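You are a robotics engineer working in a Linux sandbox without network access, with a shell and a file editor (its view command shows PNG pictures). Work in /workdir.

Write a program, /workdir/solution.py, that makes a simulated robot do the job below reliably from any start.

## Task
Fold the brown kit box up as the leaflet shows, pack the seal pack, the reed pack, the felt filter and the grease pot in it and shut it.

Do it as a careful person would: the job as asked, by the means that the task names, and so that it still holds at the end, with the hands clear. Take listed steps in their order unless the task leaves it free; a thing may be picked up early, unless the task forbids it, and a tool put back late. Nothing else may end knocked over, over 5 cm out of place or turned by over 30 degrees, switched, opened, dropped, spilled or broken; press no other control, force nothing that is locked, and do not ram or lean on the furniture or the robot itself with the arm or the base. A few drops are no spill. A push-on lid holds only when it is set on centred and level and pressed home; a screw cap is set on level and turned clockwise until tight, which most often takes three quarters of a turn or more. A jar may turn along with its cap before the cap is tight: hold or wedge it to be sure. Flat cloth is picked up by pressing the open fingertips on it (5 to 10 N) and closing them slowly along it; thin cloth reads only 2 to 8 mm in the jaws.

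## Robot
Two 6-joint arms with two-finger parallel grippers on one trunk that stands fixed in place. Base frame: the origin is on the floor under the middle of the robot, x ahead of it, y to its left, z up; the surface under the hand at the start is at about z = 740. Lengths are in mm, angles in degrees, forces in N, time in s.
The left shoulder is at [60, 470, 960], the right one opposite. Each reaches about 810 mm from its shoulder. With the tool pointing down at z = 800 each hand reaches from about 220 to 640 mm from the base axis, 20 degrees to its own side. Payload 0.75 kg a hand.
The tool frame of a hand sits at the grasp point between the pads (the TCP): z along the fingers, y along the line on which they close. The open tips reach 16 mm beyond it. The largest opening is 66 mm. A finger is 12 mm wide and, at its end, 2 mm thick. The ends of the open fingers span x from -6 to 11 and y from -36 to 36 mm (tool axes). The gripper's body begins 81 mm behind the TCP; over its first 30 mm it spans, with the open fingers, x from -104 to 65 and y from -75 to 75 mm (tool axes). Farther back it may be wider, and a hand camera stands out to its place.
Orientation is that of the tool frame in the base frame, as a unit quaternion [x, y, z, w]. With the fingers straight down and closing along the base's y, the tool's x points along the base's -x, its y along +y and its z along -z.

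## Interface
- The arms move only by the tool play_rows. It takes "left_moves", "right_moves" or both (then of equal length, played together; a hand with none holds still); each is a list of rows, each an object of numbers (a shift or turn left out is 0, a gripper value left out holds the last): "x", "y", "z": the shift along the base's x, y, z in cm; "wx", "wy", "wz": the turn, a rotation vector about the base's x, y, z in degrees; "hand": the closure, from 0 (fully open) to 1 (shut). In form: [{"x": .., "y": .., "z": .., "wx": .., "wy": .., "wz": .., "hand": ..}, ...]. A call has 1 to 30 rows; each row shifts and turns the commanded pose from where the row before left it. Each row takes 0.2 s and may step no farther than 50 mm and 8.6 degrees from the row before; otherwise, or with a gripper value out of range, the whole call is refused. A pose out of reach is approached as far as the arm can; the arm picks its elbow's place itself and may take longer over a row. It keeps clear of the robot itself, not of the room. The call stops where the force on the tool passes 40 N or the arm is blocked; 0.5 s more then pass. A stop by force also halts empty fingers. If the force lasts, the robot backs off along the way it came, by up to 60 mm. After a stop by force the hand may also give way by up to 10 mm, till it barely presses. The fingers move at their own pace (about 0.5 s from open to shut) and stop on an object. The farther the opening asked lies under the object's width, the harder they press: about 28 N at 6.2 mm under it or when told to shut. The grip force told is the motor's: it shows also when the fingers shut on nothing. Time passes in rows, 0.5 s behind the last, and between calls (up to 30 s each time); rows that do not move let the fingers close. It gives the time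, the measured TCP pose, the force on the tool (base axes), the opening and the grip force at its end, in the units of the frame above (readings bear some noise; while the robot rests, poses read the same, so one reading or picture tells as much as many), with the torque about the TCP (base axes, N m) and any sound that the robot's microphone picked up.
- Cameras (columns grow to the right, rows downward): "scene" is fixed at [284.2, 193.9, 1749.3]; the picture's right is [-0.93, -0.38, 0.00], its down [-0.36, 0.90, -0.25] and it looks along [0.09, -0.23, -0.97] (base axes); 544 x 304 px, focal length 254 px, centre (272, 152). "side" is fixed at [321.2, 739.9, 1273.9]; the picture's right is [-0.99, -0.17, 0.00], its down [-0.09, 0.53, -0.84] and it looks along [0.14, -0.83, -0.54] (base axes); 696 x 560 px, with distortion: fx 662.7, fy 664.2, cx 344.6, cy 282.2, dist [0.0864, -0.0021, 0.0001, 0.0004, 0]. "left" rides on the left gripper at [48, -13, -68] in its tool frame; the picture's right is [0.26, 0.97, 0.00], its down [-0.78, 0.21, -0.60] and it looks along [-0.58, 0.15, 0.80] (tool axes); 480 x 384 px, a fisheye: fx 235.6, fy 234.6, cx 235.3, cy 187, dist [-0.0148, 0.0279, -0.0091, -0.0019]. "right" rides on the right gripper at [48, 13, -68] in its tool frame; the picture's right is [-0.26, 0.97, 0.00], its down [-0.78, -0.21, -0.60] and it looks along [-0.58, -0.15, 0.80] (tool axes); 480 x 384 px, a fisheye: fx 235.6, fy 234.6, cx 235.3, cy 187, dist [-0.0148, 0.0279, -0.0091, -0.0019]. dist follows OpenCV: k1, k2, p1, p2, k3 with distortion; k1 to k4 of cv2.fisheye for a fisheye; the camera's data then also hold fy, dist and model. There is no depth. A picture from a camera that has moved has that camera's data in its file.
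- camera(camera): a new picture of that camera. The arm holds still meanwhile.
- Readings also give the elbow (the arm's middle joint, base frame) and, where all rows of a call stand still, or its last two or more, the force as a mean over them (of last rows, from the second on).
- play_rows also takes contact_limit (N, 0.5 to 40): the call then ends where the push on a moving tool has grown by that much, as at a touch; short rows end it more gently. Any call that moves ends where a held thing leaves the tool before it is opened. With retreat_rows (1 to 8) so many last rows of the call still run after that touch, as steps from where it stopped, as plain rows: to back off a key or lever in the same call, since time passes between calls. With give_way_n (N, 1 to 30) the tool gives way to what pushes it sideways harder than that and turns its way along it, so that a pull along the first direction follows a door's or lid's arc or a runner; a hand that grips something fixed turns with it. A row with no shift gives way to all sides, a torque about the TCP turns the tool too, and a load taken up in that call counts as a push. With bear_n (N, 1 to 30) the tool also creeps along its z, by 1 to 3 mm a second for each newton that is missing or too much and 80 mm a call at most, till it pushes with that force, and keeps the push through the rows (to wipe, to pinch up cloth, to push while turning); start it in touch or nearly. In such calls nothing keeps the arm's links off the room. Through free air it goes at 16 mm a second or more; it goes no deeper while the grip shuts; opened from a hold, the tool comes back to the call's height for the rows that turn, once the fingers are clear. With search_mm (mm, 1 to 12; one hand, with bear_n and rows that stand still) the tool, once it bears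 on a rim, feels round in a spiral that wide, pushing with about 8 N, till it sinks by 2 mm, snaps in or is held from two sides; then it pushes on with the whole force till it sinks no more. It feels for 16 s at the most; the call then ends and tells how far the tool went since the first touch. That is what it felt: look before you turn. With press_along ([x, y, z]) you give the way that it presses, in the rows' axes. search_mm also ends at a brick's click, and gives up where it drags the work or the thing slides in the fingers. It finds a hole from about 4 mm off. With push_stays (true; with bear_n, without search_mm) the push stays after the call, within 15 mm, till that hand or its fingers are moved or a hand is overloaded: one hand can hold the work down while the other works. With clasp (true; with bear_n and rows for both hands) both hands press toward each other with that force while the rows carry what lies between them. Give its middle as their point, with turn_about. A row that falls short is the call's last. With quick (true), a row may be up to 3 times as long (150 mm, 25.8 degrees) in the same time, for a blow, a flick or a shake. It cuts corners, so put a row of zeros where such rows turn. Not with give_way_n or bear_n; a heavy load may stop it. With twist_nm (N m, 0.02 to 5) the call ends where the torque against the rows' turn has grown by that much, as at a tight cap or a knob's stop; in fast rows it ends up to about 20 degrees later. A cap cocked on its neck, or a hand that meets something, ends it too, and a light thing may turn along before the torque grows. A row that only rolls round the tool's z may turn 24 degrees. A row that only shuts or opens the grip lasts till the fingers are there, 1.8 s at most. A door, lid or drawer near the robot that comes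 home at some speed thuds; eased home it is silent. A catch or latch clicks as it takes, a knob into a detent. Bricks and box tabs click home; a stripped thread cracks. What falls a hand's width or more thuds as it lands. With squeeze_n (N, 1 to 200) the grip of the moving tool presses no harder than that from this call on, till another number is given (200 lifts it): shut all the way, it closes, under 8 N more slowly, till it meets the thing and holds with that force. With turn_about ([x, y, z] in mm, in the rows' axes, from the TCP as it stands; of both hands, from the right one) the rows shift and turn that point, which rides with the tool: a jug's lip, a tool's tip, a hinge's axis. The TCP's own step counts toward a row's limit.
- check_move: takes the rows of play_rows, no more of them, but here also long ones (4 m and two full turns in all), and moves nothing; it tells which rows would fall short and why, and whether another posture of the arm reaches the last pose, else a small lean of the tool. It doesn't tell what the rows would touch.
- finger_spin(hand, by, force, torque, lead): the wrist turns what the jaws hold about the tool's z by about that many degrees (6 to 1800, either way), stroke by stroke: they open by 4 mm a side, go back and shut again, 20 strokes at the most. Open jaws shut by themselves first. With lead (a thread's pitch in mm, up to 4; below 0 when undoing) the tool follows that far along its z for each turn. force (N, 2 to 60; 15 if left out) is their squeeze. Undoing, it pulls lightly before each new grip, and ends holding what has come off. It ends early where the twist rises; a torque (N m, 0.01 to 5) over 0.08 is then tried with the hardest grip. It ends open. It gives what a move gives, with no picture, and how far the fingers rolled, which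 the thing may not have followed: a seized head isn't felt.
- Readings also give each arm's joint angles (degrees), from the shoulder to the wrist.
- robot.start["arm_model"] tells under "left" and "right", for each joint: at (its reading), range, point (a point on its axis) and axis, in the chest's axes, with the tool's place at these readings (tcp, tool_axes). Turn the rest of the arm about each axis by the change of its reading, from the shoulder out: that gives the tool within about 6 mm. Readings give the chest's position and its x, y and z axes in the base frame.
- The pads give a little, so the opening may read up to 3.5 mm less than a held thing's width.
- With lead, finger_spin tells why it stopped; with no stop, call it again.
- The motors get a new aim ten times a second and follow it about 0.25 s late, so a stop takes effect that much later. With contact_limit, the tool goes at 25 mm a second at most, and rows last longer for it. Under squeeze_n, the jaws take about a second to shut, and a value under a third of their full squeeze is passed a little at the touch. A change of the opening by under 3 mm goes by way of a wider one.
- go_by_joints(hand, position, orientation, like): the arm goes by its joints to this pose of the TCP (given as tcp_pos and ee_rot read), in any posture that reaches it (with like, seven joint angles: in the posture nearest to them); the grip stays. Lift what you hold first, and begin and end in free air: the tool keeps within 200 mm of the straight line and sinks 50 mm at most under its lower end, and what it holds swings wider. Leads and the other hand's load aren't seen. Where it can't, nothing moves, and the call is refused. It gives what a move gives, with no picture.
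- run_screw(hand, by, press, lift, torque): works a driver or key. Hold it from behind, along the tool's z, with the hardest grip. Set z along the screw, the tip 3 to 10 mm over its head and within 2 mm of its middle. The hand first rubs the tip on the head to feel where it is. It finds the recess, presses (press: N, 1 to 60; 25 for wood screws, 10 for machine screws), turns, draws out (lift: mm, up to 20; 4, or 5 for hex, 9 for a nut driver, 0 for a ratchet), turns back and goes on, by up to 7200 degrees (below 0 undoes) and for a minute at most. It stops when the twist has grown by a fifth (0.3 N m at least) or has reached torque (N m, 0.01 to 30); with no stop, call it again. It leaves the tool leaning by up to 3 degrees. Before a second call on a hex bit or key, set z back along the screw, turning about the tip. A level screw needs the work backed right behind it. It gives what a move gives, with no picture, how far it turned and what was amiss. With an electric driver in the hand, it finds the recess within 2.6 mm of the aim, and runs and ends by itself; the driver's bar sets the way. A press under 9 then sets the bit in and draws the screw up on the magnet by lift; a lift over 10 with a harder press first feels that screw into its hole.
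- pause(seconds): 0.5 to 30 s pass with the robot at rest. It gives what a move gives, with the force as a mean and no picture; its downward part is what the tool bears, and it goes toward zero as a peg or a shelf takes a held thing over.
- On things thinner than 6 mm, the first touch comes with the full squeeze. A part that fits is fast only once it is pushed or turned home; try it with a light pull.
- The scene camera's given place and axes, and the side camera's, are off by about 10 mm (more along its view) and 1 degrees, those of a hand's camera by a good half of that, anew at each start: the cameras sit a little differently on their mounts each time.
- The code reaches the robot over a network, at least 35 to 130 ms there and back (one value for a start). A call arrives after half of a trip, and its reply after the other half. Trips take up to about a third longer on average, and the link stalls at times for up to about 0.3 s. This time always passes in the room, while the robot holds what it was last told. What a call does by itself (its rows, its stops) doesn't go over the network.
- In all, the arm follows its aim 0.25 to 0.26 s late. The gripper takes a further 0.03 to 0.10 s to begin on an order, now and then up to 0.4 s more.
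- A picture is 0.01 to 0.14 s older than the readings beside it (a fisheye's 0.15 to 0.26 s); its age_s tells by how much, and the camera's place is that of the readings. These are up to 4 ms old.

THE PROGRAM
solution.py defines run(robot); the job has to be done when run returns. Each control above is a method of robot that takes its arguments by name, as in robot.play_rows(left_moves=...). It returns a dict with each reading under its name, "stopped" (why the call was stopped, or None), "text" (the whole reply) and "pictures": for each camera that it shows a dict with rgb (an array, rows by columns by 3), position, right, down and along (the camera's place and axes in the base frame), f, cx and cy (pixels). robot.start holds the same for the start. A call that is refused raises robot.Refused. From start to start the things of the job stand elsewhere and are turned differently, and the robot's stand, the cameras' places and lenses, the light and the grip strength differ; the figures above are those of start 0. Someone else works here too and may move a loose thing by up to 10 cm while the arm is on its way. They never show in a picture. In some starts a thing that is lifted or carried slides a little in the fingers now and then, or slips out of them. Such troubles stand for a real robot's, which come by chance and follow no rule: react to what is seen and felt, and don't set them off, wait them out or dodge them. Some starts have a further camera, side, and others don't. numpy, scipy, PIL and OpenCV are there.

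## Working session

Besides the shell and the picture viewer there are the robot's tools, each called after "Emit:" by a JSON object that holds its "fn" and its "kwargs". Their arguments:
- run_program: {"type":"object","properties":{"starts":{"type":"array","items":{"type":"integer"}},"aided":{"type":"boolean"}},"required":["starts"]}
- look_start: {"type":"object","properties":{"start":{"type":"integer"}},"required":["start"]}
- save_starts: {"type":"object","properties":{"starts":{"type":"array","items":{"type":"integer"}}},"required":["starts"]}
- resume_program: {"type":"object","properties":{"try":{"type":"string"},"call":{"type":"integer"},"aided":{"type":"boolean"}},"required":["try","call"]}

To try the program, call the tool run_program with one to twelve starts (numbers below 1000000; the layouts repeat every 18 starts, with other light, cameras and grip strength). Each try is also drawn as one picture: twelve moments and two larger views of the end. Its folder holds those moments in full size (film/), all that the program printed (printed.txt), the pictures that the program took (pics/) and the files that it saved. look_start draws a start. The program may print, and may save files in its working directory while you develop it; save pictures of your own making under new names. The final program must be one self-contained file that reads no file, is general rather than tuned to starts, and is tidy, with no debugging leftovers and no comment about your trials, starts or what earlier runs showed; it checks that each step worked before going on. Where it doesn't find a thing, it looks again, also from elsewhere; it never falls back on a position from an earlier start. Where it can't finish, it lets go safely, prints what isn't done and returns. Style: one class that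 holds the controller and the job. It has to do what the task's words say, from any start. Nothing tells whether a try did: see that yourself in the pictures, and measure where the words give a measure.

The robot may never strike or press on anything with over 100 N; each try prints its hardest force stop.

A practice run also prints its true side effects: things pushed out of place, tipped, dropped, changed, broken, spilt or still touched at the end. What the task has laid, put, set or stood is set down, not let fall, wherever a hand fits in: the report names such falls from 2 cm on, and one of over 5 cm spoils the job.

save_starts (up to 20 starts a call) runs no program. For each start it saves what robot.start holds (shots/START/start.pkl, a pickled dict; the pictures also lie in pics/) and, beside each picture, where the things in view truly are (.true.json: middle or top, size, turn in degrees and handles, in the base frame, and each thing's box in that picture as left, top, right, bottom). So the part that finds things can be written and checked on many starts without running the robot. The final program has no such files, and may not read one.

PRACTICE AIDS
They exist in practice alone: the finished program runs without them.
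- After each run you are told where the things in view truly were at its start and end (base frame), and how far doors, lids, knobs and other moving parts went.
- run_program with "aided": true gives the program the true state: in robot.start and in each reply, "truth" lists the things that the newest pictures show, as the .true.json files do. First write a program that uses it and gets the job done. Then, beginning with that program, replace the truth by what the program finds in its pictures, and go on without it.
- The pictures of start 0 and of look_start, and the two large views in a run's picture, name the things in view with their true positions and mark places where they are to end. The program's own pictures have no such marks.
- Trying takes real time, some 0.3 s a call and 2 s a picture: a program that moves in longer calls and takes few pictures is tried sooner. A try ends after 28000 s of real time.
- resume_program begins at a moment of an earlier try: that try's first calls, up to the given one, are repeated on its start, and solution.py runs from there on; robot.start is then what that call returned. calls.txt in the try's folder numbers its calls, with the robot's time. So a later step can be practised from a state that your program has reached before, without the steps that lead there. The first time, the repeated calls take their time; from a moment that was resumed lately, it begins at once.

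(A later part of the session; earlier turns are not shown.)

```bash
cd /workdir && wc -l kit.py && sed -n 405,470p kit.py
```

```text
1310 kit.py
            found.append((match * (match / inside.sum() * np.mean(around == -1)) ** 4, place))
    return found


# ---------------------------------------------------------------- the job
# Where each hand looks at the blank from: x, y towards its own side, height, lean ahead and inward, roll.
SURVEY = [(440, 170, 150, 10, 12, -150), (400, 200, 110, 0, 0, -70), (380, 230, 200, 0, 0, 0), (430, 180, 100, -15, 45, 0),
          (370, 60, 120, -5, 12, 10), (440, 150, 70, 0, 10, 40), (330, 40, 130, 0, 20, 90), (430, -70, 130, 12, 33, 90),
          (520, 90, 110, 0, 33, 85)]
# Where a hand looks for a thing from: x, y, lean ahead.
LOOKOUTS = [(x, y, lean) for x, lean in ((310, 0), (440, 14), (560, 30)) for y in (-450, -270, -90, 90, 270, 450)]

# Where the box is to stand: x, y towards the lid's side, and how far the lid is turned away from the robot.
FOR_SIDE = {"far": (420, -55, 0), "near": (445, -50, 0)}
FOR_FRONT, FOR_LID, FOR_PACKING = (436, -52, 0), (430, -65, 0), (375, 0, 90)

# Heights through which a fingertip takes the edge of a flat panel; it starts slowly so as not to slip off.
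RISE = 5.5 * (1.045 ** np.arange(60) - 1)

# Stages of rolling the inner wall in: v and z of the outer fingertip, lean, opening, push inward and push down.
# The first of the two creases at the wall's top gives only if the inner fingertip begins by pressing close to them.
FIRST_BEND = [(-117, 33, 48, 50, 2, 0), (-112, 32, 48, 50, 5, 1), (-104, 29, 48, 50, 10, 8), (-97, 26, 48, 46, 8, 13),
              (-92, 26, 44, 40, 5, 14)]
BEND_AGAIN = [(-105, 28, 48, OPEN, 2, 0), (-83, 36, 48, 56, 8, 2), (-83, 36, 39, 40, 7, 6)]
ROLL = [(-83, 30, 30, 40, 4, 6), (-83, 28, 20, 37, 4, 6), (-83, 25, 12, 29, 4, 5), (-83, 19, 4, 22, 3, 3)]


class Setback(Exception):
    """A step did not go as it should."""


class KitBoxJob:
    def __init__(self, robot):
        self.robot, self.reading = robot, robot.start
        self.arms = {hand: SimpleNamespace(offset=np.zeros(6)) for hand in HANDS}
        for hand in HANDS:
            self.adopt(hand)
        self.mounts = {}
        for camera, picture in robot.start["pictures"].items():
            origin, axes = forward(camera, self.joints(camera))[:2] if camera in HANDS else (np.zeros(3), np.eye(3))
            self.mounts[camera] = SimpleNamespace(
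                place=axes.T @ (picture["position"] - origin), error=np.zeros(6),
                axes=axes.T @ np.array([picture["right"], picture["down"], picture["along"]]).T)
        self.lid_side, self.place = 1, np.array([440.0, 0, 0])  # 1: at yaw 0 the lid is towards the left arm
        self.angles = {name: 0.0 for name in PANELS if name not in ("base", "wall top")}
        self.folding = {}  # the angles that the fold in hand is to leave
        self.places, self.heard, self.carrying = {}, "", None

    # ------------------------------------------------------------ the job
    def steps(self):
        return [("find the flat box", self.calibrate), ("make room on the bench", self.make_room),
                ("fold up one side", self.fold_side), ("fold up the other side", self.fold_side),
                *[(f"turn in the {side} front ear", partial(self.fold_ear, "front", side)) for side in SIDES],
                ("roll the front wall in", self.fold_front),
                *[(f"turn in the {side} back ear", partial(self.fold_ear, "back", side)) for side in SIDES],
                *[(f"fold the {side} wing", partial(self.fold_wing, side)) for side in SIDES],
                ("fold the flap", self.fold_flap), ("raise the back wall", self.fold_back),
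                *[(f"pack the {name}", partial(self.pack, name)) for name in THINGS],
                ("check the packing", self.check_packing), ("shut the lid", self.shut)]

    def run(self):
        steps = self.steps()
        while steps and self.attempt(*steps[0]):
            steps.pop(0)
        self.attempt("take the hands away", self.home)
        print("Not done: " + ", ".join(what for what, _ in steps) if steps else "The box is folded, packed and shut.")
```

```bash
cd /workdir && sed -n 470,860p kit.py
```

```text
        print("Not done: " + ", ".join(what for what, _ in steps) if steps else "The box is folded, packed and shut.")

    def attempt(self, what, step):
        for _ in range(7):
            try:
                step()
                self.folding = {}
                return True
            except (Setback, self.robot.Refused) as trouble:
                print(f"Trying to {what}: {trouble}")
                self.recover()
        return False

    def recover(self):
        """Put down what is carried, let go of the card and see how the box now stands."""
        for action in (self.put_back, self.let_go, self.look_at_box):
            try:
                action()
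            except (Setback, self.robot.Refused) as trouble:
                print(f"While letting go: {trouble}")

    def let_go(self):
        for hand in HANDS:
            now = self.aimed(hand)
            if now.tip[2] < BENCH + 150:
                now = Pose(now.tip, now.axes, 35 if 0.5 < self.measured(hand).gap < 25 else now.gap)
                self.go(hand, now, now, now, now._replace(tip=now.tip - 30 * now.axes[:, 2]), squeeze_n=200)

    # ------------------------------------------------------------ moving the arms
    def joints(self, hand):
        q = np.array(self.reading[f"{hand}_joint angles"])[[0, 1, 3, 4, 5, 6]]
        return q * [-1, 1, 1, -1, 1, -1] if hand == "left" else q

    def measured(self, hand):
        return pose_at(hand, self.joints(hand) + self.arms[hand].offset, self.reading[f"{hand}_opening"])

    def aimed(self, hand):
        arm = self.arms[hand]
        return pose_at(hand, arm.aim + arm.offset, arm.gap)._replace(push=arm.push)

    def adopt(self, hand):
        """Take the measured pose as the aim, as the robot does at the start and after a stop."""
        arm, q = self.arms[hand], self.joints(hand)
        arm.aim, arm.drift, arm.gap, arm.push = q, np.zeros(6), self.reading[f"{hand}_opening"], np.zeros(3)
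        arm.command = self.resting_command(hand)

    def resting_command(self, hand):
        self.arms[hand].anchored = False
        q = self.joints(hand)
        return (*forward(hand, q - SAG * moments(hand, q, np.zeros(3))[0])[:2], self.reading[f"{hand}_opening"])

    def command(self, hand, aim, gap, push):
        """The TCP, axes and opening to ask for so that the joints get to `aim` against their sag and friction."""
        arm, (weight, effort) = self.arms[hand], moments(hand, aim, push)
        arm.drift = np.clip(arm.drift + (aim - arm.aim) / 0.15, -1, 1)
        arm.aim, arm.gap, arm.push = aim, gap, push
        drag = arm.drift * (DRAG + DRAG_PER_LOAD * np.abs(effort - weight))
        return (*forward(hand, aim + GIVE * effort - SAG * weight + drag)[:2], gap)

    def leeway(self, hand, pose):
        return spare(inverse(hand, pose) - self.arms[hand].offset)

    def rows(self, commands):
        """The rows from the hands' last commands to these, as many as their limits call for."""
        steps = {hand: np.r_[(tcp - self.arms[hand].command[0]) / 10, turn_between(self.arms[hand].command[1], axes)]
                 for hand, (tcp, axes, _) in commands.items()}
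        count = 1 + int(max(max(np.linalg.norm(s[:3]) / 4.5, np.linalg.norm(s[3:]) / 8.4) for s in steps.values()))
        rows = {}
        for hand, (tcp, axes, gap) in commands.items():
            arm, row = self.arms[hand], dict(zip(("x", "y", "z", "wx", "wy", "wz"), (steps[hand] / count).tolist()))
            if abs(gap - arm.command[2]) > 3.2 or gap == 0 != arm.command[2]:
                row["hand"] = float(np.clip(1 - gap / OPEN, 0, 1))
            arm.command = tcp, axes, gap if "hand" in row else arm.command[2]
            rows[f"{hand}_moves"] = row
        return [rows] * count

    def play(self, tracks, **options):
        """Play a list of (joint angles, gap, push) for each hand."""
        for hand, track in tracks.items():
            if any(np.any(q < JOINT_MIN + 2) or np.any(q > JOINT_MAX - 2) for q, _, _ in track):
                raise Setback(f"the {hand} arm cannot reach")
        plan = [{hand: self.command(hand, *step) for hand, step in zip(tracks, steps)} for steps in zip(*tracks.values())]
        while plan:
            idle = {hand: arm.command for hand, arm in self.arms.items()}
            rows, left = [], []
            while plan and len(rows) < 27:
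                new = self.rows(plan[0])
                rows, left, plan = rows + new, left + [plan] * len(new), plan[1:]
            self.reading = self.robot.play_rows(**{key: [row[key] for row in rows] for key in rows[0]}, **options)
            self.heard += self.reading["text"]
            stopped = self.reading["stopped"]
            if stopped and "left the tool" in stopped and not self.carrying:
                # card that folds between the fingers is taken for a thing that slips out of them
                row = re.search(r"row (\d+)", self.reading["text"])
                plan = [{**idle, **commands} for commands in left[min(int(row[1]), len(left) - 1) if row else -1]]
                for hand, arm in self.arms.items():
                    arm.command = self.resting_command(hand)
            elif stopped or "out of reach" in self.reading["text"]:
                for hand in HANDS:
                    self.adopt(hand)
                raise Setback(f"a move was stopped: {stopped}")

    def move(self, paths, step=20.0, turn=6.0, **options):
        """Move hands in straight lines through their lists of poses, by at most `step` and `turn` a row."""
        last, tracks = {hand: self.aimed(hand) for hand in paths}, {hand: [] for hand in paths}
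        for goals in zip(*paths.values()):
            legs = {hand: (goal.tip - last[hand].tip, turn_between(last[hand].axes, goal.axes))
                    for hand, goal in zip(paths, goals)}
            count = 1 + int(max(max(np.linalg.norm(d) / step, np.linalg.norm(w) / turn) for d, w in legs.values()))
            for (hand, (d, w)), goal in zip(legs.items(), goals):
                for t in np.arange(1, count + 1) / count:
                    pose = Pose(last[hand].tip + t * d, turned(t * w) @ last[hand].axes, goal.gap)
                    push = last[hand].push + t * (goal.push - last[hand].push)
                    tracks[hand].append((inverse(hand, pose) - self.arms[hand].offset, goal.gap, push))
                last[hand] = goal
        self.play(tracks, **options)

    def go(self, hand, *poses, **options):
        self.move({hand: poses}, **options)

    def swing(self, goals):
        """Take hands through free air to new poses: the tips go straight, the wrists turn the way their joints allow."""
        tracks, ends = {}, {hand: inverse(hand, goal) - self.arms[hand].offset for hand, goal in goals.items()}
        count = 2 + int(max(max(np.linalg.norm(goals[hand].tip - self.aimed(hand).tip) / 30,
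                                np.linalg.norm(ends[hand] - self.arms[hand].aim) / 4.5) for hand in goals))
        for hand, goal in goals.items():
            arm = self.arms[hand]
            way = list(zip(np.linspace(self.aimed(hand).tip, goal.tip, count + 1)[1:],
                           np.linspace(arm.aim, ends[hand], count + 1)[1:] + arm.offset))
            joints = [inverse(hand, Pose(tip, forward(hand, q)[1], 0)) for tip, q in way]
            if min(spare(q - arm.offset) for q in joints) < -1:
                joints = [with_wrist_set(hand, tip, q) for tip, q in way]
            tracks[hand] = [(q - arm.offset, goal.gap, goal.push) for q in joints]
        self.play(tracks)

    def anchor(self, hand):
        """Give the robot the command anew as a whole pose, so that rows start from a known one."""
        tcp, axes, _ = self.arms[hand].command
        self.arms[hand].anchored = True
        self.reading = self.robot.go_by_joints(hand=hand, position=tcp.tolist(),
                                               orientation=Rotation.from_matrix(axes).as_quat().tolist())

    def wait(self, seconds):
        self.reading = self.robot.pause(seconds=seconds)
        self.heard += self.reading["text"]

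    def rise(self, hand, height=90):
        """Ease off any push, then go straight up."""
        now = self.aimed(hand)
        poses = [raised(now, 2 * (1 - t), push=now.push * t) for t in (0.66, 0.33, 0)] if now.push.any() else []
        for level in (min(height, 90), height):
            if now.tip[2] < BENCH + level - 5:
                now = within_reach(hand, Pose(np.r_[now.tip[:2], BENCH + level], now.axes, now.gap))
                poses.append(now)
        if poses:
            self.go(hand, *poses)
        if not self.arms[hand].anchored:
            self.anchor(hand)

    def travel(self, hand, goal, height=90):
        """Go to a pose from above."""
        self.rise(hand, height)
        self.swing({hand: within_reach(hand, raised(goal, max(0, BENCH + height - goal.tip[2])))})
        if goal.tip[2] < BENCH + height:
            self.go(hand, goal)

    def home(self):
        for hand in HANDS:
            self.rise(hand, 220)
        self.swing({hand: home_pose(hand) for hand in HANDS})

    # ------------------------------------------------------------ places on the box
    @property
    def hand(self):
        """The hands at the two ends of the box."""
        return dict(zip(("back", "front"), list(HANDS)[::self.lid_side]))

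    def frame(self, place=None):
        x, y, yaw = self.place if place is None else place
        return np.array([x, y, BENCH]), about_z(yaw) * [1, self.lid_side, 1]

    def local(self, point):
        origin, axes = self.frame()
        return (point - origin) @ axes

    def station(self, x, y, turn):
        return np.array([x, y * self.lid_side, -turn * self.lid_side], float)

    def pose(self, point, fingers, camera, gap=0.0, finger=None, push=(0, 0, 0), place=None):
        """A pose from box coordinates: the tips' middle is at `point`, or else the tip that lies towards `finger`."""
        origin, axes = self.frame(place)
        tip, tool = bench_pose(origin * [1, 1, 0] + axes @ point, axes @ fingers, axes @ camera, gap)[:2]
        if finger is not None:
            tip = tip - tool[:, 1] * gap / 2 * np.sign(tool[:, 1] @ axes @ finger)
        return Pose(tip, tool, gap, axes @ push)

    def box_points(self, place=None, angles=None):
        origin, axes = self.frame(place)
        return box_shape(tuple({**self.angles, **(angles or {})}.items())) @ axes.T + origin

    # ------------------------------------------------------------ looking
    def view(self, camera):
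        picture = self.robot.camera(camera=camera)["pictures"][camera]
        return self.seen(camera, picture, self.joints(camera) if camera in HANDS else None)

    def seen(self, camera, picture, joints):
        view = SimpleNamespace(camera=camera, lens=picture, joints=joints, **colours(picture["rgb"]))
        view.evidence = view.card.astype(np.int8) - (view.bench | view.white)
        return self.placed(view)

    def placed(self, view):
        """Give a view its camera's place and axes, by what is known of the errors of joints and mounts."""
        mount, origin, axes = self.mounts[view.camera], np.zeros(3), np.eye(3)
        if view.joints is not None:
            origin, axes = forward(view.camera, view.joints + self.arms[view.camera].offset)[:2]
        view.place = origin + axes @ (mount.place + mount.axes @ mount.error[:3])
        view.axes = axes @ mount.axes @ turned(mount.error[3:])
        return view

    def box_match(self, views, place, angles=None):
        """Pixels of card less pixels of bench that the box would cover."""
        points = self.box_points(place, angles)
        return sum(float(view.evidence[box_cover(view, points)].sum()) for view in views)

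    def box_shows(self, views):
        covered = sum(box_cover(view, self.box_points()).sum() for view in views)
        return self.box_match(views, self.place) > 0.45 * covered

    def find_blank(self, views):
        fits = []
        for self.lid_side in (1, -1):
            fits += [(*climb(partial(self.box_match, views), [440, y, 0], [32, 32, 12], 5), self.lid_side) for y in (-90, 90)]
        self.place, _, self.lid_side = max(fits, key=lambda fit: fit[1])
        return self.box_shows(views)

    def calibrate(self):
        self.home()
        self.wait(0.5)
        views = [self.view(camera) for camera in ("scene", *HANDS)]
        from_above = self.find_blank(views[:1])
        views += self.survey()
        if from_above:
            self.check_unmoved()
        elif not self.find_blank(views):
            raise Setback("the flat box is not to be seen")
        self.fit_errors(views)
        for name in THINGS:
            self.note(name, views[1:])

    def survey(self):
        views, middle = [], np.clip(self.place[1] + 70 * self.lid_side, -150, 150)
        for hand, s in HANDS.items():
            for x, y, z, ahead, inward, camera in SURVEY:
                pose = bench_pose([x, s * y + middle * (1 if s * middle > 0 else 0.4), z], leaning(ahead, -s * inward),
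                                  [-cos(camera), -s * sin(camera), 0], OPEN)
                self.swing({hand: within_reach(hand, pose)})
                self.wait(0.5)
                views.append(self.view(hand))
            self.home()
        return views

    def fit_errors(self, views):
        """Find the errors of the joints' readings and of the cameras' mounts from views of the flat blank."""
        def apply(x):
            for i, hand in enumerate(HANDS):
                self.arms[hand].offset, self.mounts[hand].error = x[12 * i:12 * i + 12].reshape(2, 6).copy()
            self.mounts["scene"].error, self.place = x[24:30].copy(), x[30:].copy()
            for view in views:
                self.placed(view)

        usual = np.r_[[2, 0.5, 0.7, 4, 1.5, 4, 4, 4, 7, 0.5, 0.5, 0.5] * 2, 8, 8, 14, 0.8, 0.8, 0.8, 30, 30, 5]
        misses = self.fit_edges(views, apply, np.r_[np.zeros(30), self.place], usual, (40, 24, 12, 6, 3, 3))
        if len(misses) < 60 * len(views) or np.median(misses) > 0.6:
            raise Setback("the pictures of the flat box do not agree")

    def fit_edges(self, views, apply, start, usual, radii):
        """Adjust the numbers that `apply` sets till the box's outline lies on the edges in the pictures."""
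        def misses(x):
            apply(x)
            points = self.box_points()
            return np.concatenate([edge_misses(view, points, found) for view, found in zip(views, edges)])

        best = start
        for radius in radii:
            apply(best)
            edges = [box_edges(view, self.box_points(), radius) for view in views]
            best = least_squares(lambda x: np.r_[softened(misses(x), radius / 4), 2.5 * (x - start) / usual], best,
                                 x_scale=usual, max_nfev=8).x
        return np.abs(misses(best))

    def look_at_box(self):
        """Stand back and find the box's place and the angles of its creases."""
        for x, y, z in ((-45, 185, 220), (-10, 130, 280)):
            origin, axes = self.frame()
            middle = (origin + 40 * axes[:, 1]) * [1, 1, 0]
            for height in (90, z):
                for hand in sorted(HANDS, key=lambda hand: -self.aimed(hand).tip[2]):
                    self.rise(hand, min(height, self.box_points()[..., 2].max() - BENCH + 40))
            self.swing({hand: within_reach(hand, bench_pose(middle + [x, s * y, z], leaning(0, -8 * s), -U, 0))
                        for hand, s in HANDS.items()})
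            self.wait(1.0)
            if self.track([self.view(camera) for camera in ("scene", *HANDS)]):
                return
        raise Setback("the box is not to be seen")

    def track(self, views):
        def apply(x):
            self.place, self.angles = x[:3].copy(), dict(zip(self.angles, x[3:]))

        def match(x):
            doubt = 4 * np.abs(x[3:] - after) + 50 * np.maximum(np.minimum(2 * after, 0) - x[3:], 0)
            return self.box_match(views, x[:3], dict(zip(expected, x[3:]))) - doubt.sum()

        known, expected = np.r_[self.place, list(self.angles.values())], self.folding
        before, after = np.array([self.angles[name] for name in expected]), np.array(list(expected.values()), float)
        fits = [climb(match, np.r_[self.place, after + t * (before - after)], np.r_[8, 8, 3, [12] * len(after)], 3)
                for t in ((0, 0.5, 1) if expected else (0,))]
        best = max(fits, key=lambda fit: fit[1])[0]
        start = np.r_[best[:3], list({**self.angles, **dict(zip(expected, best[3:]))}.values())]
        misses = self.fit_edges(views, apply, start, np.r_[20, 20, 5, [2.0] * len(self.angles)], (8, 4, 3))
        if len(misses) > 50 and np.median(misses) < 1.2 and self.box_shows(views):
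            return True
        apply(known)
        return False

    def check_unmoved(self):
        """A glance from above before a hand comes down: someone else may have moved the box."""
        match = partial(self.box_match, [self.view("scene")])
        place, best = climb(match, self.place, [16, 16, 4], 3)
        if np.linalg.norm(place[:2] - self.place[:2]) > 12 and match(self.place) < 0.97 * best:
            self.place = place
            raise Setback("the box has been moved")

    def check_fold(self, slack):
        self.look_at_box()
        for name, angle in self.folding.items():
            if angle > 0 and self.angles[name] < angle - slack:
                raise Setback(f"the {name} stands at {self.angles[name]:.0f} degrees")

    # ------------------------------------------------------------ holding and moving the box
    def hold(self, hand, u, v, fingers, camera, newtons=26, towards=np.zeros(3)):
        """Press the shut fingertips on flat card, and brace them `towards` where the other hand is to push from."""
        pose = within_reach(hand, self.pose([u, v, 5], fingers, camera, push=7 * towards - newtons * UP))
        self.travel(hand, raised(pose, 70, push=np.zeros(3)))
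        self.check_unmoved()
        self.go(hand, *[pose._replace(push=-newtons * t * UP) for t in np.linspace(0, 1, 5)], pose, step=9)

    def steady(self, newtons=18):
        """The front hand rests the backs of its fingers on the front wall."""
        hand, pose = self.hand["front"], self.pose([0, -58, 51], leaning(0, 56), -U)
        self.travel(hand, raised(pose, 35))
        self.check_unmoved()
        self.go(hand, *[pose._replace(push=-newtons * t * UP) for t in np.linspace(0, 1, 4)], step=9)

    def handles(self):
        """The ways in which a hand can take the box by an upright wall."""
        if self.clicked:
            return [(self.hand["front"], partial(self.pose, [0, -78, 25], leaning(0, 0), -U))]
        return [(self.hand[end], partial(self.pose, [92 * s, 20 * t, 25], leaning(0, -28 * t), -t * V))
                for side, s in SIDES.items() for end, t in ENDS.items() if self.angles[f"{side} side"] > 70]

    def bring_box(self, station, tolerance=(8, 12, 3)):
        """Slide the box to a station, or as near to it as a hand can take it."""
        def progress(handle):
            hand, at = handle
            return np.cumprod([self.leeway(hand, at(place=place)) > 0 and clearance(at(place=place), STAND) > 4 for place in way]).sum()

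        for _ in range(3):
            way = np.linspace(self.place, self.station(*station), 11)
            handle = max(self.handles(), key=progress, default=None)
            if np.all(np.abs(way[-1] - way[0]) < tolerance) or not handle or progress(handle) < 3:
                return
            (hand, at), goal = handle, way[progress(handle) - 1]
            other = "left" if hand == "right" else "right"
            self.travel(other, home_pose(other), 220)
            self.travel(hand, raised(at(40), 50))
            self.check_unmoved()
            self.go(hand, at(40), at(40), at(0), at(0), at(0))
            self.place = goal
            self.go(hand, at(0), step=8, turn=2)
            self.go(hand, at(0), at(40), at(40), at(40))
            self.look_at_box()

    # ------------------------------------------------------------ folding
    def at_edge(self, name, along, fingers, camera, angle=0.0, strut=0.0, lift=0.0, below=0.0, beyond=0.0):
        """Open jaws whose outer fingertip meets a panel's free edge, pushing along the panel and across it.

        `fingers` lists their direction at the start and, if that is another, once the panel is upright.
        """
        out = PANELS[name].out
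        radial, normal = out * cos(angle) + UP * sin(angle), UP * cos(angle) - out * sin(angle)
```

```bash
cd /workdir && sed -n 860,1312p kit.py
```

```text
        radial, normal = out * cos(angle) + UP * sin(angle), UP * cos(angle) - out * sin(angle)
        point = on_panel(name, {name: angle}, width(name), along) - below * (UP if angle < 90 else radial)
        way = fingers[0] + np.interp(angle, [30, 90], [0, 1]) * (fingers[-1] - fingers[0])
        return self.pose(point + beyond * out + UP, way, camera, OPEN, out, lift * normal - strut * radial)

    def lag(self, hand):
        return self.local(self.measured(hand).tip) - self.local(self.aimed(hand).tip)

    def engage(self, hand, at, preload):
        """Feel for the bench with the outer fingertip and slide it against the panel's edge. Gives the height felt."""
        self.go(hand, at(below=-12, beyond=8), at(beyond=8), at(beyond=8, lift=-5), step=7)
        height = np.clip(self.lag(hand)[2] - 0.5, -1, 3)
        pushes = (3, -8), (3, -8), (4, -6), *np.linspace((5, -3), (preload, -2), 5)
        self.go(hand, at(below=-height - 1, beyond=8), *[at(0, *push, below=2 - height) for push in pushes], step=3.5)
        return height

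    def prise(self, hand, name, at, upto, preload=16):
        """Break a flat panel's crease by lifting its edge with the friction of the fingertip, again if that slips off."""
        self.travel(hand, at(below=-25, beyond=8))
        for overlap in (2, 3, 4):
            at = partial(at, beyond=-overlap)
            height = self.engage(hand, at, preload)
            self.go(hand, *[at(a, preload, min(5, a / 2), -height) for a in np.degrees(RISE / width(name)) if a < upto], step=9)
            caught = self.lag(hand) @ PANELS[name].out > -0.5 * preload
            self.go(hand, at(upto, preload / 2), at(upto), at(below=-width(name) * sin(upto), beyond=10))
            if caught:
                return

    def fold_up(self, hand, name, at, upto, press, dwell, prised=30):
        """Sweep a panel over with the outer finger and hold it there."""
        start = self.angles[name] - 30
        if start < 7:
            self.prise(hand, name, at, prised)
            self.engage(hand, at, 13)
        else:
            self.travel(hand, at(start, below=-25, beyond=8))
        self.go(hand, *[at(a, np.interp(a, [15, 50], [13, 0]), 4, np.interp(a, [7, 50], [6, 12]))
                        for a in np.linspace(7, 70, 12) if a > start],
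                *[at(a, 0, np.interp(a, [upto - 23, upto], [4, press]), 12) for a in np.linspace(70, upto, 12)], step=9)
        self.wait(dwell)
        self.go(hand, at(upto, below=12), at(0.8 * upto, below=12), at(0.55 * upto, below=10, beyond=4),
                at(0.55 * upto, below=-35, beyond=15), step=15)

    def fold_side(self):
        """Fold up a side that is still down, by the hand that has most room for it."""
        def edge(side, end):
            s, t = SIDES[side], ENDS[end]
            skew = about_z(6 * s * t)
            return partial(self.at_edge, f"{side} side", 42 * t, [skew @ leaning(-7 * s, -30 * t)], skew @ V * -t)

        def room(way):
            poses = [edge(*way)(angle, beyond=10) for angle in (0, 150)]
            return min(min(3 * self.leeway(self.hand[way[1]], pose), clearance(pose, STAND) - 15) for pose in poses)

        sides = [side for side in SIDES if self.angles[f"{side} side"] < 78]
        if sides:
            self.bring_box(FOR_SIDE[sides[0]])
            side, end = max(((side, end) for side in sides for end in ENDS), key=room)
            t = ENDS[end]
            self.hold(self.hand["back" if end == "front" else "front"], 0, 0, leaning(8, 30 * t), t * V, towards=SIDES[side] * U)
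            self.folding = {f"{side} side": 91, f"{side} front ear": -30, f"{side} back ear": -30}
            self.fold_up(self.hand[end], f"{side} side", edge(side, end), upto=153, press=20, dwell=20)
            self.check_fold(12)

    def fold_ear(self, end, side):
        """Take an ear between the jaws and turn it about its crease."""
        hand, s, t, name = self.hand[end], SIDES[side], ENDS[end], f"{side} {end} ear"

        def at(angle, gap, push=0.0, upright=88):
            point = partial(on_panel, name, {name: angle, f"{side} side": upright}, along=118 * s)
            grip = point(44, off=-1.5)
            camera = (point(0, off=-1.5) - grip) * [-s, -s, 0]
            return within_reach(hand, self.pose(grip, leaning(0, -4 * t), camera, gap, push=push * (point(44, off=-2.5) - grip)))

        if end == "front":
            self.bring_box(FOR_FRONT, (18, 20, 4))
            self.hold(self.hand["back"], 0, 100, leaning(8, -30), -V, 15)
        else:
            self.bring_box(FOR_LID)
            self.steady()
        self.folding, start = {name: 85}, np.clip(self.angles[name] - 12, -22, 60)
        self.travel(hand, at(start, 60))
        self.go(hand, *[at(a, 12, 1.5) for a in np.linspace(start, 142, 12)], at(142, 5, 2), step=12, turn=7)
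        self.wait(15)
        # turning the ear tips the side outward, so the ear is pulled down to stand it up again
        self.go(hand, at(120, 12), at(95, 12), *[at(92, 0)] * 4, *[at(92, 0, upright=95)] * 4, *[at(88, 30, upright=92)] * 3)
        self.check_fold(20)

    def behind(self, name, angles, reach, under=0.0, off=0.0, push=1.5, lean=50.0, gap=0.0):
        """The inner fingertip at a panel's outer face, `reach` from its crease and `under` farther along the finger's back."""
        point, out = partial(on_panel, name, angles, reach), PANELS[name].out
        slope = max(sum(angles.values()), 90 - lean + FLARE)
        return self.pose(point() + off * out - under * (UP * sin(slope) + out * cos(slope)), leaning(0, -lean * out[1]), -U,
                         gap, -out, point(off=-push) - point())

    def fold_front(self):
        """Stand the front wall up, roll the inner wall over the ears and press its tabs into their slots."""
        if not self.clicked:
            self.bring_box(FOR_FRONT, (18, 20, 4))
            if self.angles["front wall"] < 15 and on_panel("inner wall", self.angles, width("inner wall"))[2] < 16:
                self.bend_inner_wall()
            self.hold(self.hand["back"], 0, 52, leaning(8, -33), -V, 20)
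            self.folding = {"front wall": 90, "inner wall": 178}
            self.roll_front()
            self.hook_tabs()
        self.check_fold(18)
        if not self.clicked:
            self.steady(26)
            self.wait(3)
            self.check_fold(18)
        if not self.clicked:
            raise Setback("the tabs did not click")

    @property
    def clicked(self):
        return self.heard.count("click") >= 2

    def bend_inner_wall(self):
        """Bend the inner wall up so far that the fingers get under it."""
        self.hold(self.hand["back"], 0, 52, leaning(8, -33), -V, towards=-V)
        self.folding = {"front wall": 0, "inner wall": 34}
        at = partial(self.at_edge, "inner wall", 0, [leaning(0, 9), leaning(0, 15)], -U)
        self.fold_up(self.hand["front"], "inner wall", at, upto=75, press=4, dwell=2, prised=45)
        self.check_fold(20)

    def raise_front(self):
        """Get the shut fingers under the inner wall and lift it, opening them as room grows beneath."""
        def at(wall, off=0.0):
            return self.behind("inner wall", {"front wall": wall, "inner wall": min(self.angles["inner wall"], 45)},
                               width("inner wall"), min(40, 8 + wall), off, 2, lean=48, gap=np.interp(wall, [30, 70], [0, 50]))

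        hand, start = self.hand["front"], max(self.angles["front wall"], 0)
        self.travel(hand, at(start, off=40))
        self.go(hand, *[at(wall) for wall in np.linspace(start, 84, 16)], step=10)

    def roll_front(self):
        """The inner fingertip rolls the inner wall over while the outer one keeps the front wall upright."""
        def at(v, z, lean, gap, inward, down):
            return self.pose([0, v, z], leaning(0, lean), -U, gap, -V, inward * V - down * UP)

        hand = self.hand["front"]
        if self.angles["front wall"] < 35:
            self.raise_front()
            stages = FIRST_BEND + ROLL
        else:
            self.travel(hand, at(-185, 28, 48, OPEN, 0, 0))
            stages = BEND_AGAIN + ROLL
        self.go(hand, *[at(*stage) for pair in zip(stages, stages[1:]) for stage in np.linspace(*pair, 8)], step=8)

    def hook_tabs(self):
        """Pinch the two walls together, then ease the grip and stroke downward, which takes the tabs into their slots."""
        def at(z, gap, lift=0.0):
            return self.pose([0, max(-83 + gap / 2, -78), z], leaning(0, -2), -U, gap, push=lift * UP)

        hand = self.hand["front"]
        for _ in range(5):
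            self.go(hand, *[at(9, 21)] * 6, *[at(14, 0, 4)] * 8)
            if self.measured(hand).gap < 9.3:
                break
        for squeeze in (8, 4):
            if not self.clicked and self.measured(hand).tip[2] > BENCH + 8:
                self.go(hand, *[at(7, 0, -min(2 * row, 16)) for row in range(18)], squeeze_n=squeeze)
        self.go(hand, at(7, 0), *[at(7, 0)._replace(gap=36)] * 3, squeeze_n=200)

    def fold_wing(self, side):
        s, name = SIDES[side], f"{side} wing"
        self.bring_box(FOR_LID)
        self.travel(self.hand["back"], self.pose([100 * s, 300, 90], leaning(0, -18), -V, OPEN))
        self.hold(self.hand["front"], -20 * s, 174, leaning(12, 32), V, towards=s * U)
        at = partial(self.at_edge, name, 227, [leaning(-7 * s, -18 - 7 * s), leaning(-7 * s, -22 - 3 * s)], -V)
        self.folding = {name: 97}  # a wing has to lean inward to pass the side
        self.fold_up(self.hand["back"], name, at, upto=160, press=9, dwell=20)
        self.check_fold(6)

    def fold_flap(self):
        self.bring_box(FOR_LID)
        self.travel(self.hand["back"], self.pose([0, 330, 90], leaning(0, -20), -V, OPEN))
        self.hold(self.hand["front"], 5, 192, leaning(14, 33), V, towards=V)
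        at = partial(self.at_edge, "flap", 0, [leaning(0, -9), leaning(0, -20)], -U)
        self.folding = {"flap": 60}
        self.fold_up(self.hand["back"], "flap", at, upto=125, press=7, dwell=1)
        self.check_fold(15)

    def fold_back(self):
        self.bring_box(FOR_LID)
        self.steady()
        self.folding = {"back wall": 41, "lid": 0}
        if self.angles["back wall"] < 15:
            self.lift_lid()
        self.push_lid_up(15)
        self.wait(15)
        self.go(self.hand["back"], self.behind_lid(90, reach=30, off=222, push=0), step=25)
        self.rise(self.hand["back"], 230)
        self.check_fold(20)

    def lift_lid(self):
        """Break the back wall's crease by lifting the lid at a wing, which may turn between the lightly shut jaws."""
        def at(angle, gap):
            point = partial(on_panel, "near wing", {"back wall": angle, "near wing": 95}, 30, 197)
            along_wing = np.eye(3) - np.outer(point(1) - point(0), point(1) - point(0))
            return self.pose(point(-1.5), along_wing @ leaning(0, np.interp(angle, [0, 68], [-15, 8])), along_wing @ -V, gap)

        hand = self.hand["back"]
        self.travel(hand, at(0, 36))
        self.go(hand, at(0, 0), at(0, 0), at(0, 0), squeeze_n=8)
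        self.go(hand, *[at(a, 0) for a in np.linspace(0, 68, 18)])
        self.wait(10)
        self.go(hand, at(55, 0), at(42, 0), at(32, 0), at(32, 36), at(32, 36), raised(at(32, 36), 60), squeeze_n=200)

    def behind_lid(self, wall, lid=0.0, reach=153.0, off=2.0, **options):
        return self.behind("lid", {"back wall": wall, "lid": lid}, reach, off=off, **options)

    def push_lid_up(self, start):
        hand = self.hand["back"]
        self.travel(hand, self.behind_lid(start, under=45, off=70), 215)
        self.go(hand, *[self.behind_lid(a, under=np.interp(a, [15, 60, 90], [45, 60, 55])) for a in np.arange(start, 91, 4)], step=18)
        self.go(hand, self.behind_lid(90, reach=45, push=3), step=9)

    def shut(self):
        """The back hand swings the lid down while the front hand tucks the flap in behind the front wall."""
        def at(lid, push=5.0):
            return self.behind_lid(91, lid, np.interp(lid, [0, 40, 90], [45, 48, 60]), off=0, push=push,
                                   lean=np.interp(lid, [40, 70, 90], [50, 30, 12]), gap=np.interp(lid, [0, 30], [0, OPEN]))

        def tuck(lid, flap, off=0.0, push=0.0):
            point = on_panel("flap", {"back wall": 90, "lid": lid, "flap": flap}, 26, 0, off)
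            return self.pose(point, leaning(0, 56), -U, push=push * V)

        front, back = self.hand["front"], self.hand["back"]
        self.bring_box(FOR_LID)
        self.steady()
        self.folding = {"back wall": 88, "lid": 92, "flap": 88}
        self.push_lid_up(32)
        self.go(back, *[at(lid) for lid in np.arange(0, 56, 2.5)])
        self.rise(front, 70)
        self.go(front, self.pose([0, -130, 75], leaning(0, 56), -U))
        self.go(back, at(60), at(64), at(67))
        self.go(front, tuck(67, 90, 35), tuck(67, 90, 10), tuck(67, 105, 0, 6), step=6)
        lids = np.linspace(67, 77, 6)
        self.move({front: [tuck(lid, 105, 0, 6) for lid in lids], back: [at(lid) for lid in lids]})
        self.go(front, self.pose([0, -110, 80], leaning(0, 56), -U))
        self.go(back, *[at(lid, 5 + (lid - 77) / 2) for lid in np.linspace(77, 92, 8)])
        self.wait(20)
        self.check_fold(6)

    # ------------------------------------------------------------ the things
    def note(self, name, views):
        """Note where a thing is, if one of these views shows it."""
        found = [find for view in views for find in spot(view, THINGS[name])]
        self.places.pop(name, None)
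        if found:
            self.places[name] = max(found, key=lambda find: find[0])[1]
        return bool(found)

    def look_for(self, name, hand):
        self.wait(0.5)
        return self.note(name, [self.view(hand)])

    def search(self, name, near):
        """Look over the bench for a thing, beginning near a point."""
        for x, y, lean in sorted(LOOKOUTS, key=lambda lookout: np.hypot(lookout[0] + 50 - near[0], lookout[1] - near[1])):
            hand = self.hand_for(y)
            self.travel(hand, within_reach(hand, bench_pose([x, y, 220], leaning(lean, 0), -U, OPEN)), 220)
            if self.look_for(name, hand):
                return
        raise Setback(f"the {name} is not to be seen")

    def hand_for(self, y):
        """The hand for this side of the bench; the other one gets out of its way."""
        hand, other = list(HANDS)[::1 if y > 0 else -1]
        if np.linalg.norm(self.aimed(other).tip - home_pose(other).tip) > 20:
            self.travel(other, home_pose(other), 220)
        return hand

    def obstacles(self, but):
        things = [thing_points(THINGS[name], place) for name, place in self.places.items() if name != but]
        return np.concatenate([STAND, self.box_points()[:, 0, 0], *things])

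    def in_box(self, name):
        u, v, _ = self.local(thing_points(THINGS[name], self.places[name])).T
        return np.abs(u).max() < 81 and -65 < v.min() and v.max() < 72

    def grasp_for(self, name, hand):
        """The most upright grasp across a thing that the arm reaches and that touches nothing else."""
        thing, (x, y, yaw), obstacles = THINGS[name], self.places[name], self.obstacles(name)
        floor = CARD if np.all(np.abs(self.local([x, y, BENCH])) < 90) else 0
        rolls = {roll: 0 for roll in range(0, 180, 20 if is_round(thing) else 180)}
        if not is_round(thing):
            rolls.update({90: 30} if thing.length < 60 else {-22: 15, 22: 15})
        now, options = self.aimed(hand), []
        reluctance = 16 if np.hypot(*(now.tip[:2] - [x, y])) < 40 else 1  # a hand over the thing keeps its roll
        for (roll, cost), flip, pitch, bank in product(rolls.items(), (0, 180), range(-48, 49, 4), (-10, -5, 0, 5, 10)):
            way = about_z(yaw + roll + flip)
            cost += abs(pitch) + 2.5 * abs(bank) + way[0, 0] + reluctance * np.linalg.norm(way[:, 0] - now.axes[:, 0])
            options.append((cost, way, pitch, bank))
        options.sort(key=lambda option: option[0])
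        jaws = (OPEN, 5), (min(thing.width + 12, OPEN), 1), (min(thing.width + 8, OPEN), -4)
        for leeway, (gap, room) in product((1, -1.5), jaws):
            for _, way, pitch, bank in options:
                tips = [x, y, floor + 5 + gap / 2 * sin(abs(bank))] + 6 * sin(pitch) * way[:, 0]
                pose = bench_pose(tips, way @ leaning(pitch, bank), way[:, 0], gap)
                if self.leeway(hand, pose) > leeway and min(clearance(raised(pose, up), obstacles) for up in (0, 40)) > room:
                    return pose
        raise Setback(f"no hand can get at the {name}")

    def pick(self, name):
        """Close in on a thing, looking as the hand goes, and take it. Gives the hand and its pose."""
        thing, height = THINGS[name], 90
        if name not in self.places:
            self.search(name, self.aimed(min(HANDS, key=lambda hand: self.aimed(hand).tip[2])).tip)
        for _ in range(9):
            place = self.places[name]
            hand = self.hand_for(place[1])
            grasp, now = self.grasp_for(name, hand), self.aimed(hand)
            above = within_reach(hand, raised(grasp, height))
            if np.linalg.norm(above.tip - now.tip) > 12 or np.abs(inverse(hand, above) - inverse(hand, now)).max() > 25:
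                height = 90
                self.travel(hand, within_reach(hand, raised(grasp, height)), max(95, now.tip[2] - BENCH))
            elif height == 90:
                height = 35
                self.go(hand, within_reach(hand, raised(grasp, height)))
            else:
                break
            if not self.look_for(name, hand):
                self.search(name, place)
        else:
            raise Setback(f"the {name} does not keep its place")
        self.go(hand, raised(grasp, 25), grasp, grasp, step=6)
        grasp = grasp._replace(gap=0)
        self.go(hand, grasp, grasp, grasp, grasp)
        if not thing.width - 8 < self.measured(hand).gap < thing.length + 2:
            self.release(hand, thing)
            raise Setback(f"the {name} is not between the fingers")
        self.carrying = hand, grasp, thing
        return hand, grasp

    def check_held(self):
        hand, _, thing = self.carrying
        if self.measured(hand).gap < thing.width / 2:
            raise Setback("it slipped out of the fingers")

    def set_down(self, pose):
        hand, _, thing = self.carrying
        self.check_held()
        self.go(hand, raised(pose, 10), step=10)
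        self.go(hand, pose, pose._replace(push=-3 * UP), step=3)
        self.release(hand, thing)

    def release(self, hand, thing):
        self.carrying, now = None, self.aimed(hand)
        self.go(hand, *[Pose(now.tip, now.axes, min(max(thing.width, self.measured(hand).gap) + 10, OPEN))] * 4)
        self.rise(hand)

    def put_back(self):
        if self.carrying:
            hand, grasp, _ = self.carrying
            try:
                self.check_held()
                self.travel(hand, raised(grasp, 20), 75)
                self.set_down(grasp)
            finally:
                self.carrying = None

    def work_zone(self):
        """Points that the box and the hands will sweep over from now on."""
        origin, axes = self.frame(self.station(*FOR_LID))
        lanes = origin + np.arange(-350, 451, 20)[:, None] * axes[:, 1]
        ways = np.concatenate([np.linspace(self.place, self.station(*station), 5) for station in FOR_SIDE.values()])
        return np.concatenate([lanes, *[self.box_points(place)[::3, 0, 0] for place in ways]])[:, :2]

    def set_aside(self, name, hand, grasp):
        """Put the thing in the hand on a free part of the bench where it can be taken from straight above."""
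        zone, (x, y, yaw) = self.work_zone(), self.places[name]
        others = [place[:2] for other, place in self.places.items() if other != name]
        spots = [np.array(point) for point in product(range(330, 600, 15), range(-560, 561, 15))]
        for goal in sorted(spots, key=lambda point: np.hypot(*(point - [x, y]))):
            if (np.hypot(*(goal - SHOULDER[hand][:2])) > 545 or np.hypot(*(zone - goal).T).min() < THINGS[name].length / 2 + 55
                    or any(np.hypot(*(other - goal)) < 100 for other in others)):
                continue
            for turn in (0, 30, -30, 60, -60, 90, -90):
                way = about_z(turn)
                pose = Pose(np.r_[goal, 0] + way @ (grasp.tip - [x, y, 0]), way @ grasp.axes, 0)
                if self.leeway(hand, pose) > 3 and clearance(pose._replace(gap=OPEN), self.obstacles(name)) > 10:
                    self.travel(hand, raised(pose, 25), 40)
                    self.set_down(pose)
                    self.places[name] = np.r_[goal, yaw + turn]
                    if not self.look_for(name, hand):
                        self.search(name, goal)
                    return
        raise Setback(f"there is no free place for the {name}")

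    def make_room(self):
        """Set aside the things that are in the way, and fetch those that lie too far out."""
        for name in THINGS:
            if name not in self.places:
                self.search(name, self.place)
        for name, thing in THINGS.items():
            place = self.places[name][:2]
            if (np.hypot(*(self.work_zone() - place).T).min() < thing.length / 2 + 40
                    or min(np.hypot(*(shoulder[:2] - place)) for shoulder in SHOULDER.values()) > 610):
                self.set_aside(name, *self.pick(name))

    def pack(self, name):
        thing = THINGS[name]
        self.bring_box(FOR_PACKING, (10, 20, 6))
        for _ in range(3):
            hand, grasp = self.pick(name)
            if grasp.axes[2, 2] < -cos(9) and self.measured(hand).gap < thing.width + 1:
                break
            self.set_aside(name, hand, grasp)
        else:
            raise Setback(f"the {name} cannot be taken from above")
        slot = self.pose([-self.lid_side * thing.slot[0], thing.slot[1], CARD + 5], leaning(0, 0), -V)
        self.travel(hand, within_reach(hand, raised(slot, 67)), 75)
        self.check_held()
        self.check_unmoved()
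        goal = within_reach(hand, slot._replace(tip=slot.tip - self.slid(hand, thing) * slot.axes[:, 0]))
        self.go(hand, raised(goal, 55))
        self.set_down(goal)
        if not self.look_for(name, hand):
            self.search(name, slot.tip)
        askew = not is_round(thing) and abs(cos(self.places[name][2] - self.place[2])) > sin(15)
        if askew or np.abs(self.places[name] - slot.tip)[:2].max() > 7:
            raise Setback(f"the {name} does not lie at its place in the box")

    def slid(self, hand, thing):
        """How far along the fingers' width the thing in the hand is off their middle."""
        view, (tip, axes) = self.view(hand), self.measured(hand)[:2]
        evidence, yaw = thing_evidence(view, thing), np.degrees(np.arctan2(axes[1, 0], axes[0, 0]))

        def match(shift):
            x, y, z = tip + shift * axes[:, 0]
            return evidence[thing_cover(view, thing, [x, y, yaw], z - BENCH - 4)].mean()

        return max(range(-20, 21), key=match)

    def check_packing(self):
        """Look at all things once more, since putting one in may have disturbed another."""
        views = []
        for s in HANDS.values():
            hand = self.hand_for(s)
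            above = bench_pose([self.place[0] - 10, self.place[1] + 25 * s, 140], leaning(0, 0), -U, OPEN)
            self.travel(hand, within_reach(hand, above), 140)
            self.wait(0.5)
            views.append(self.view(hand))
        for name in [name for name in THINGS if not (self.note(name, views) and self.in_box(name))]:
            self.pack(name)


def run(robot):
    KitBoxJob(robot).run()
```

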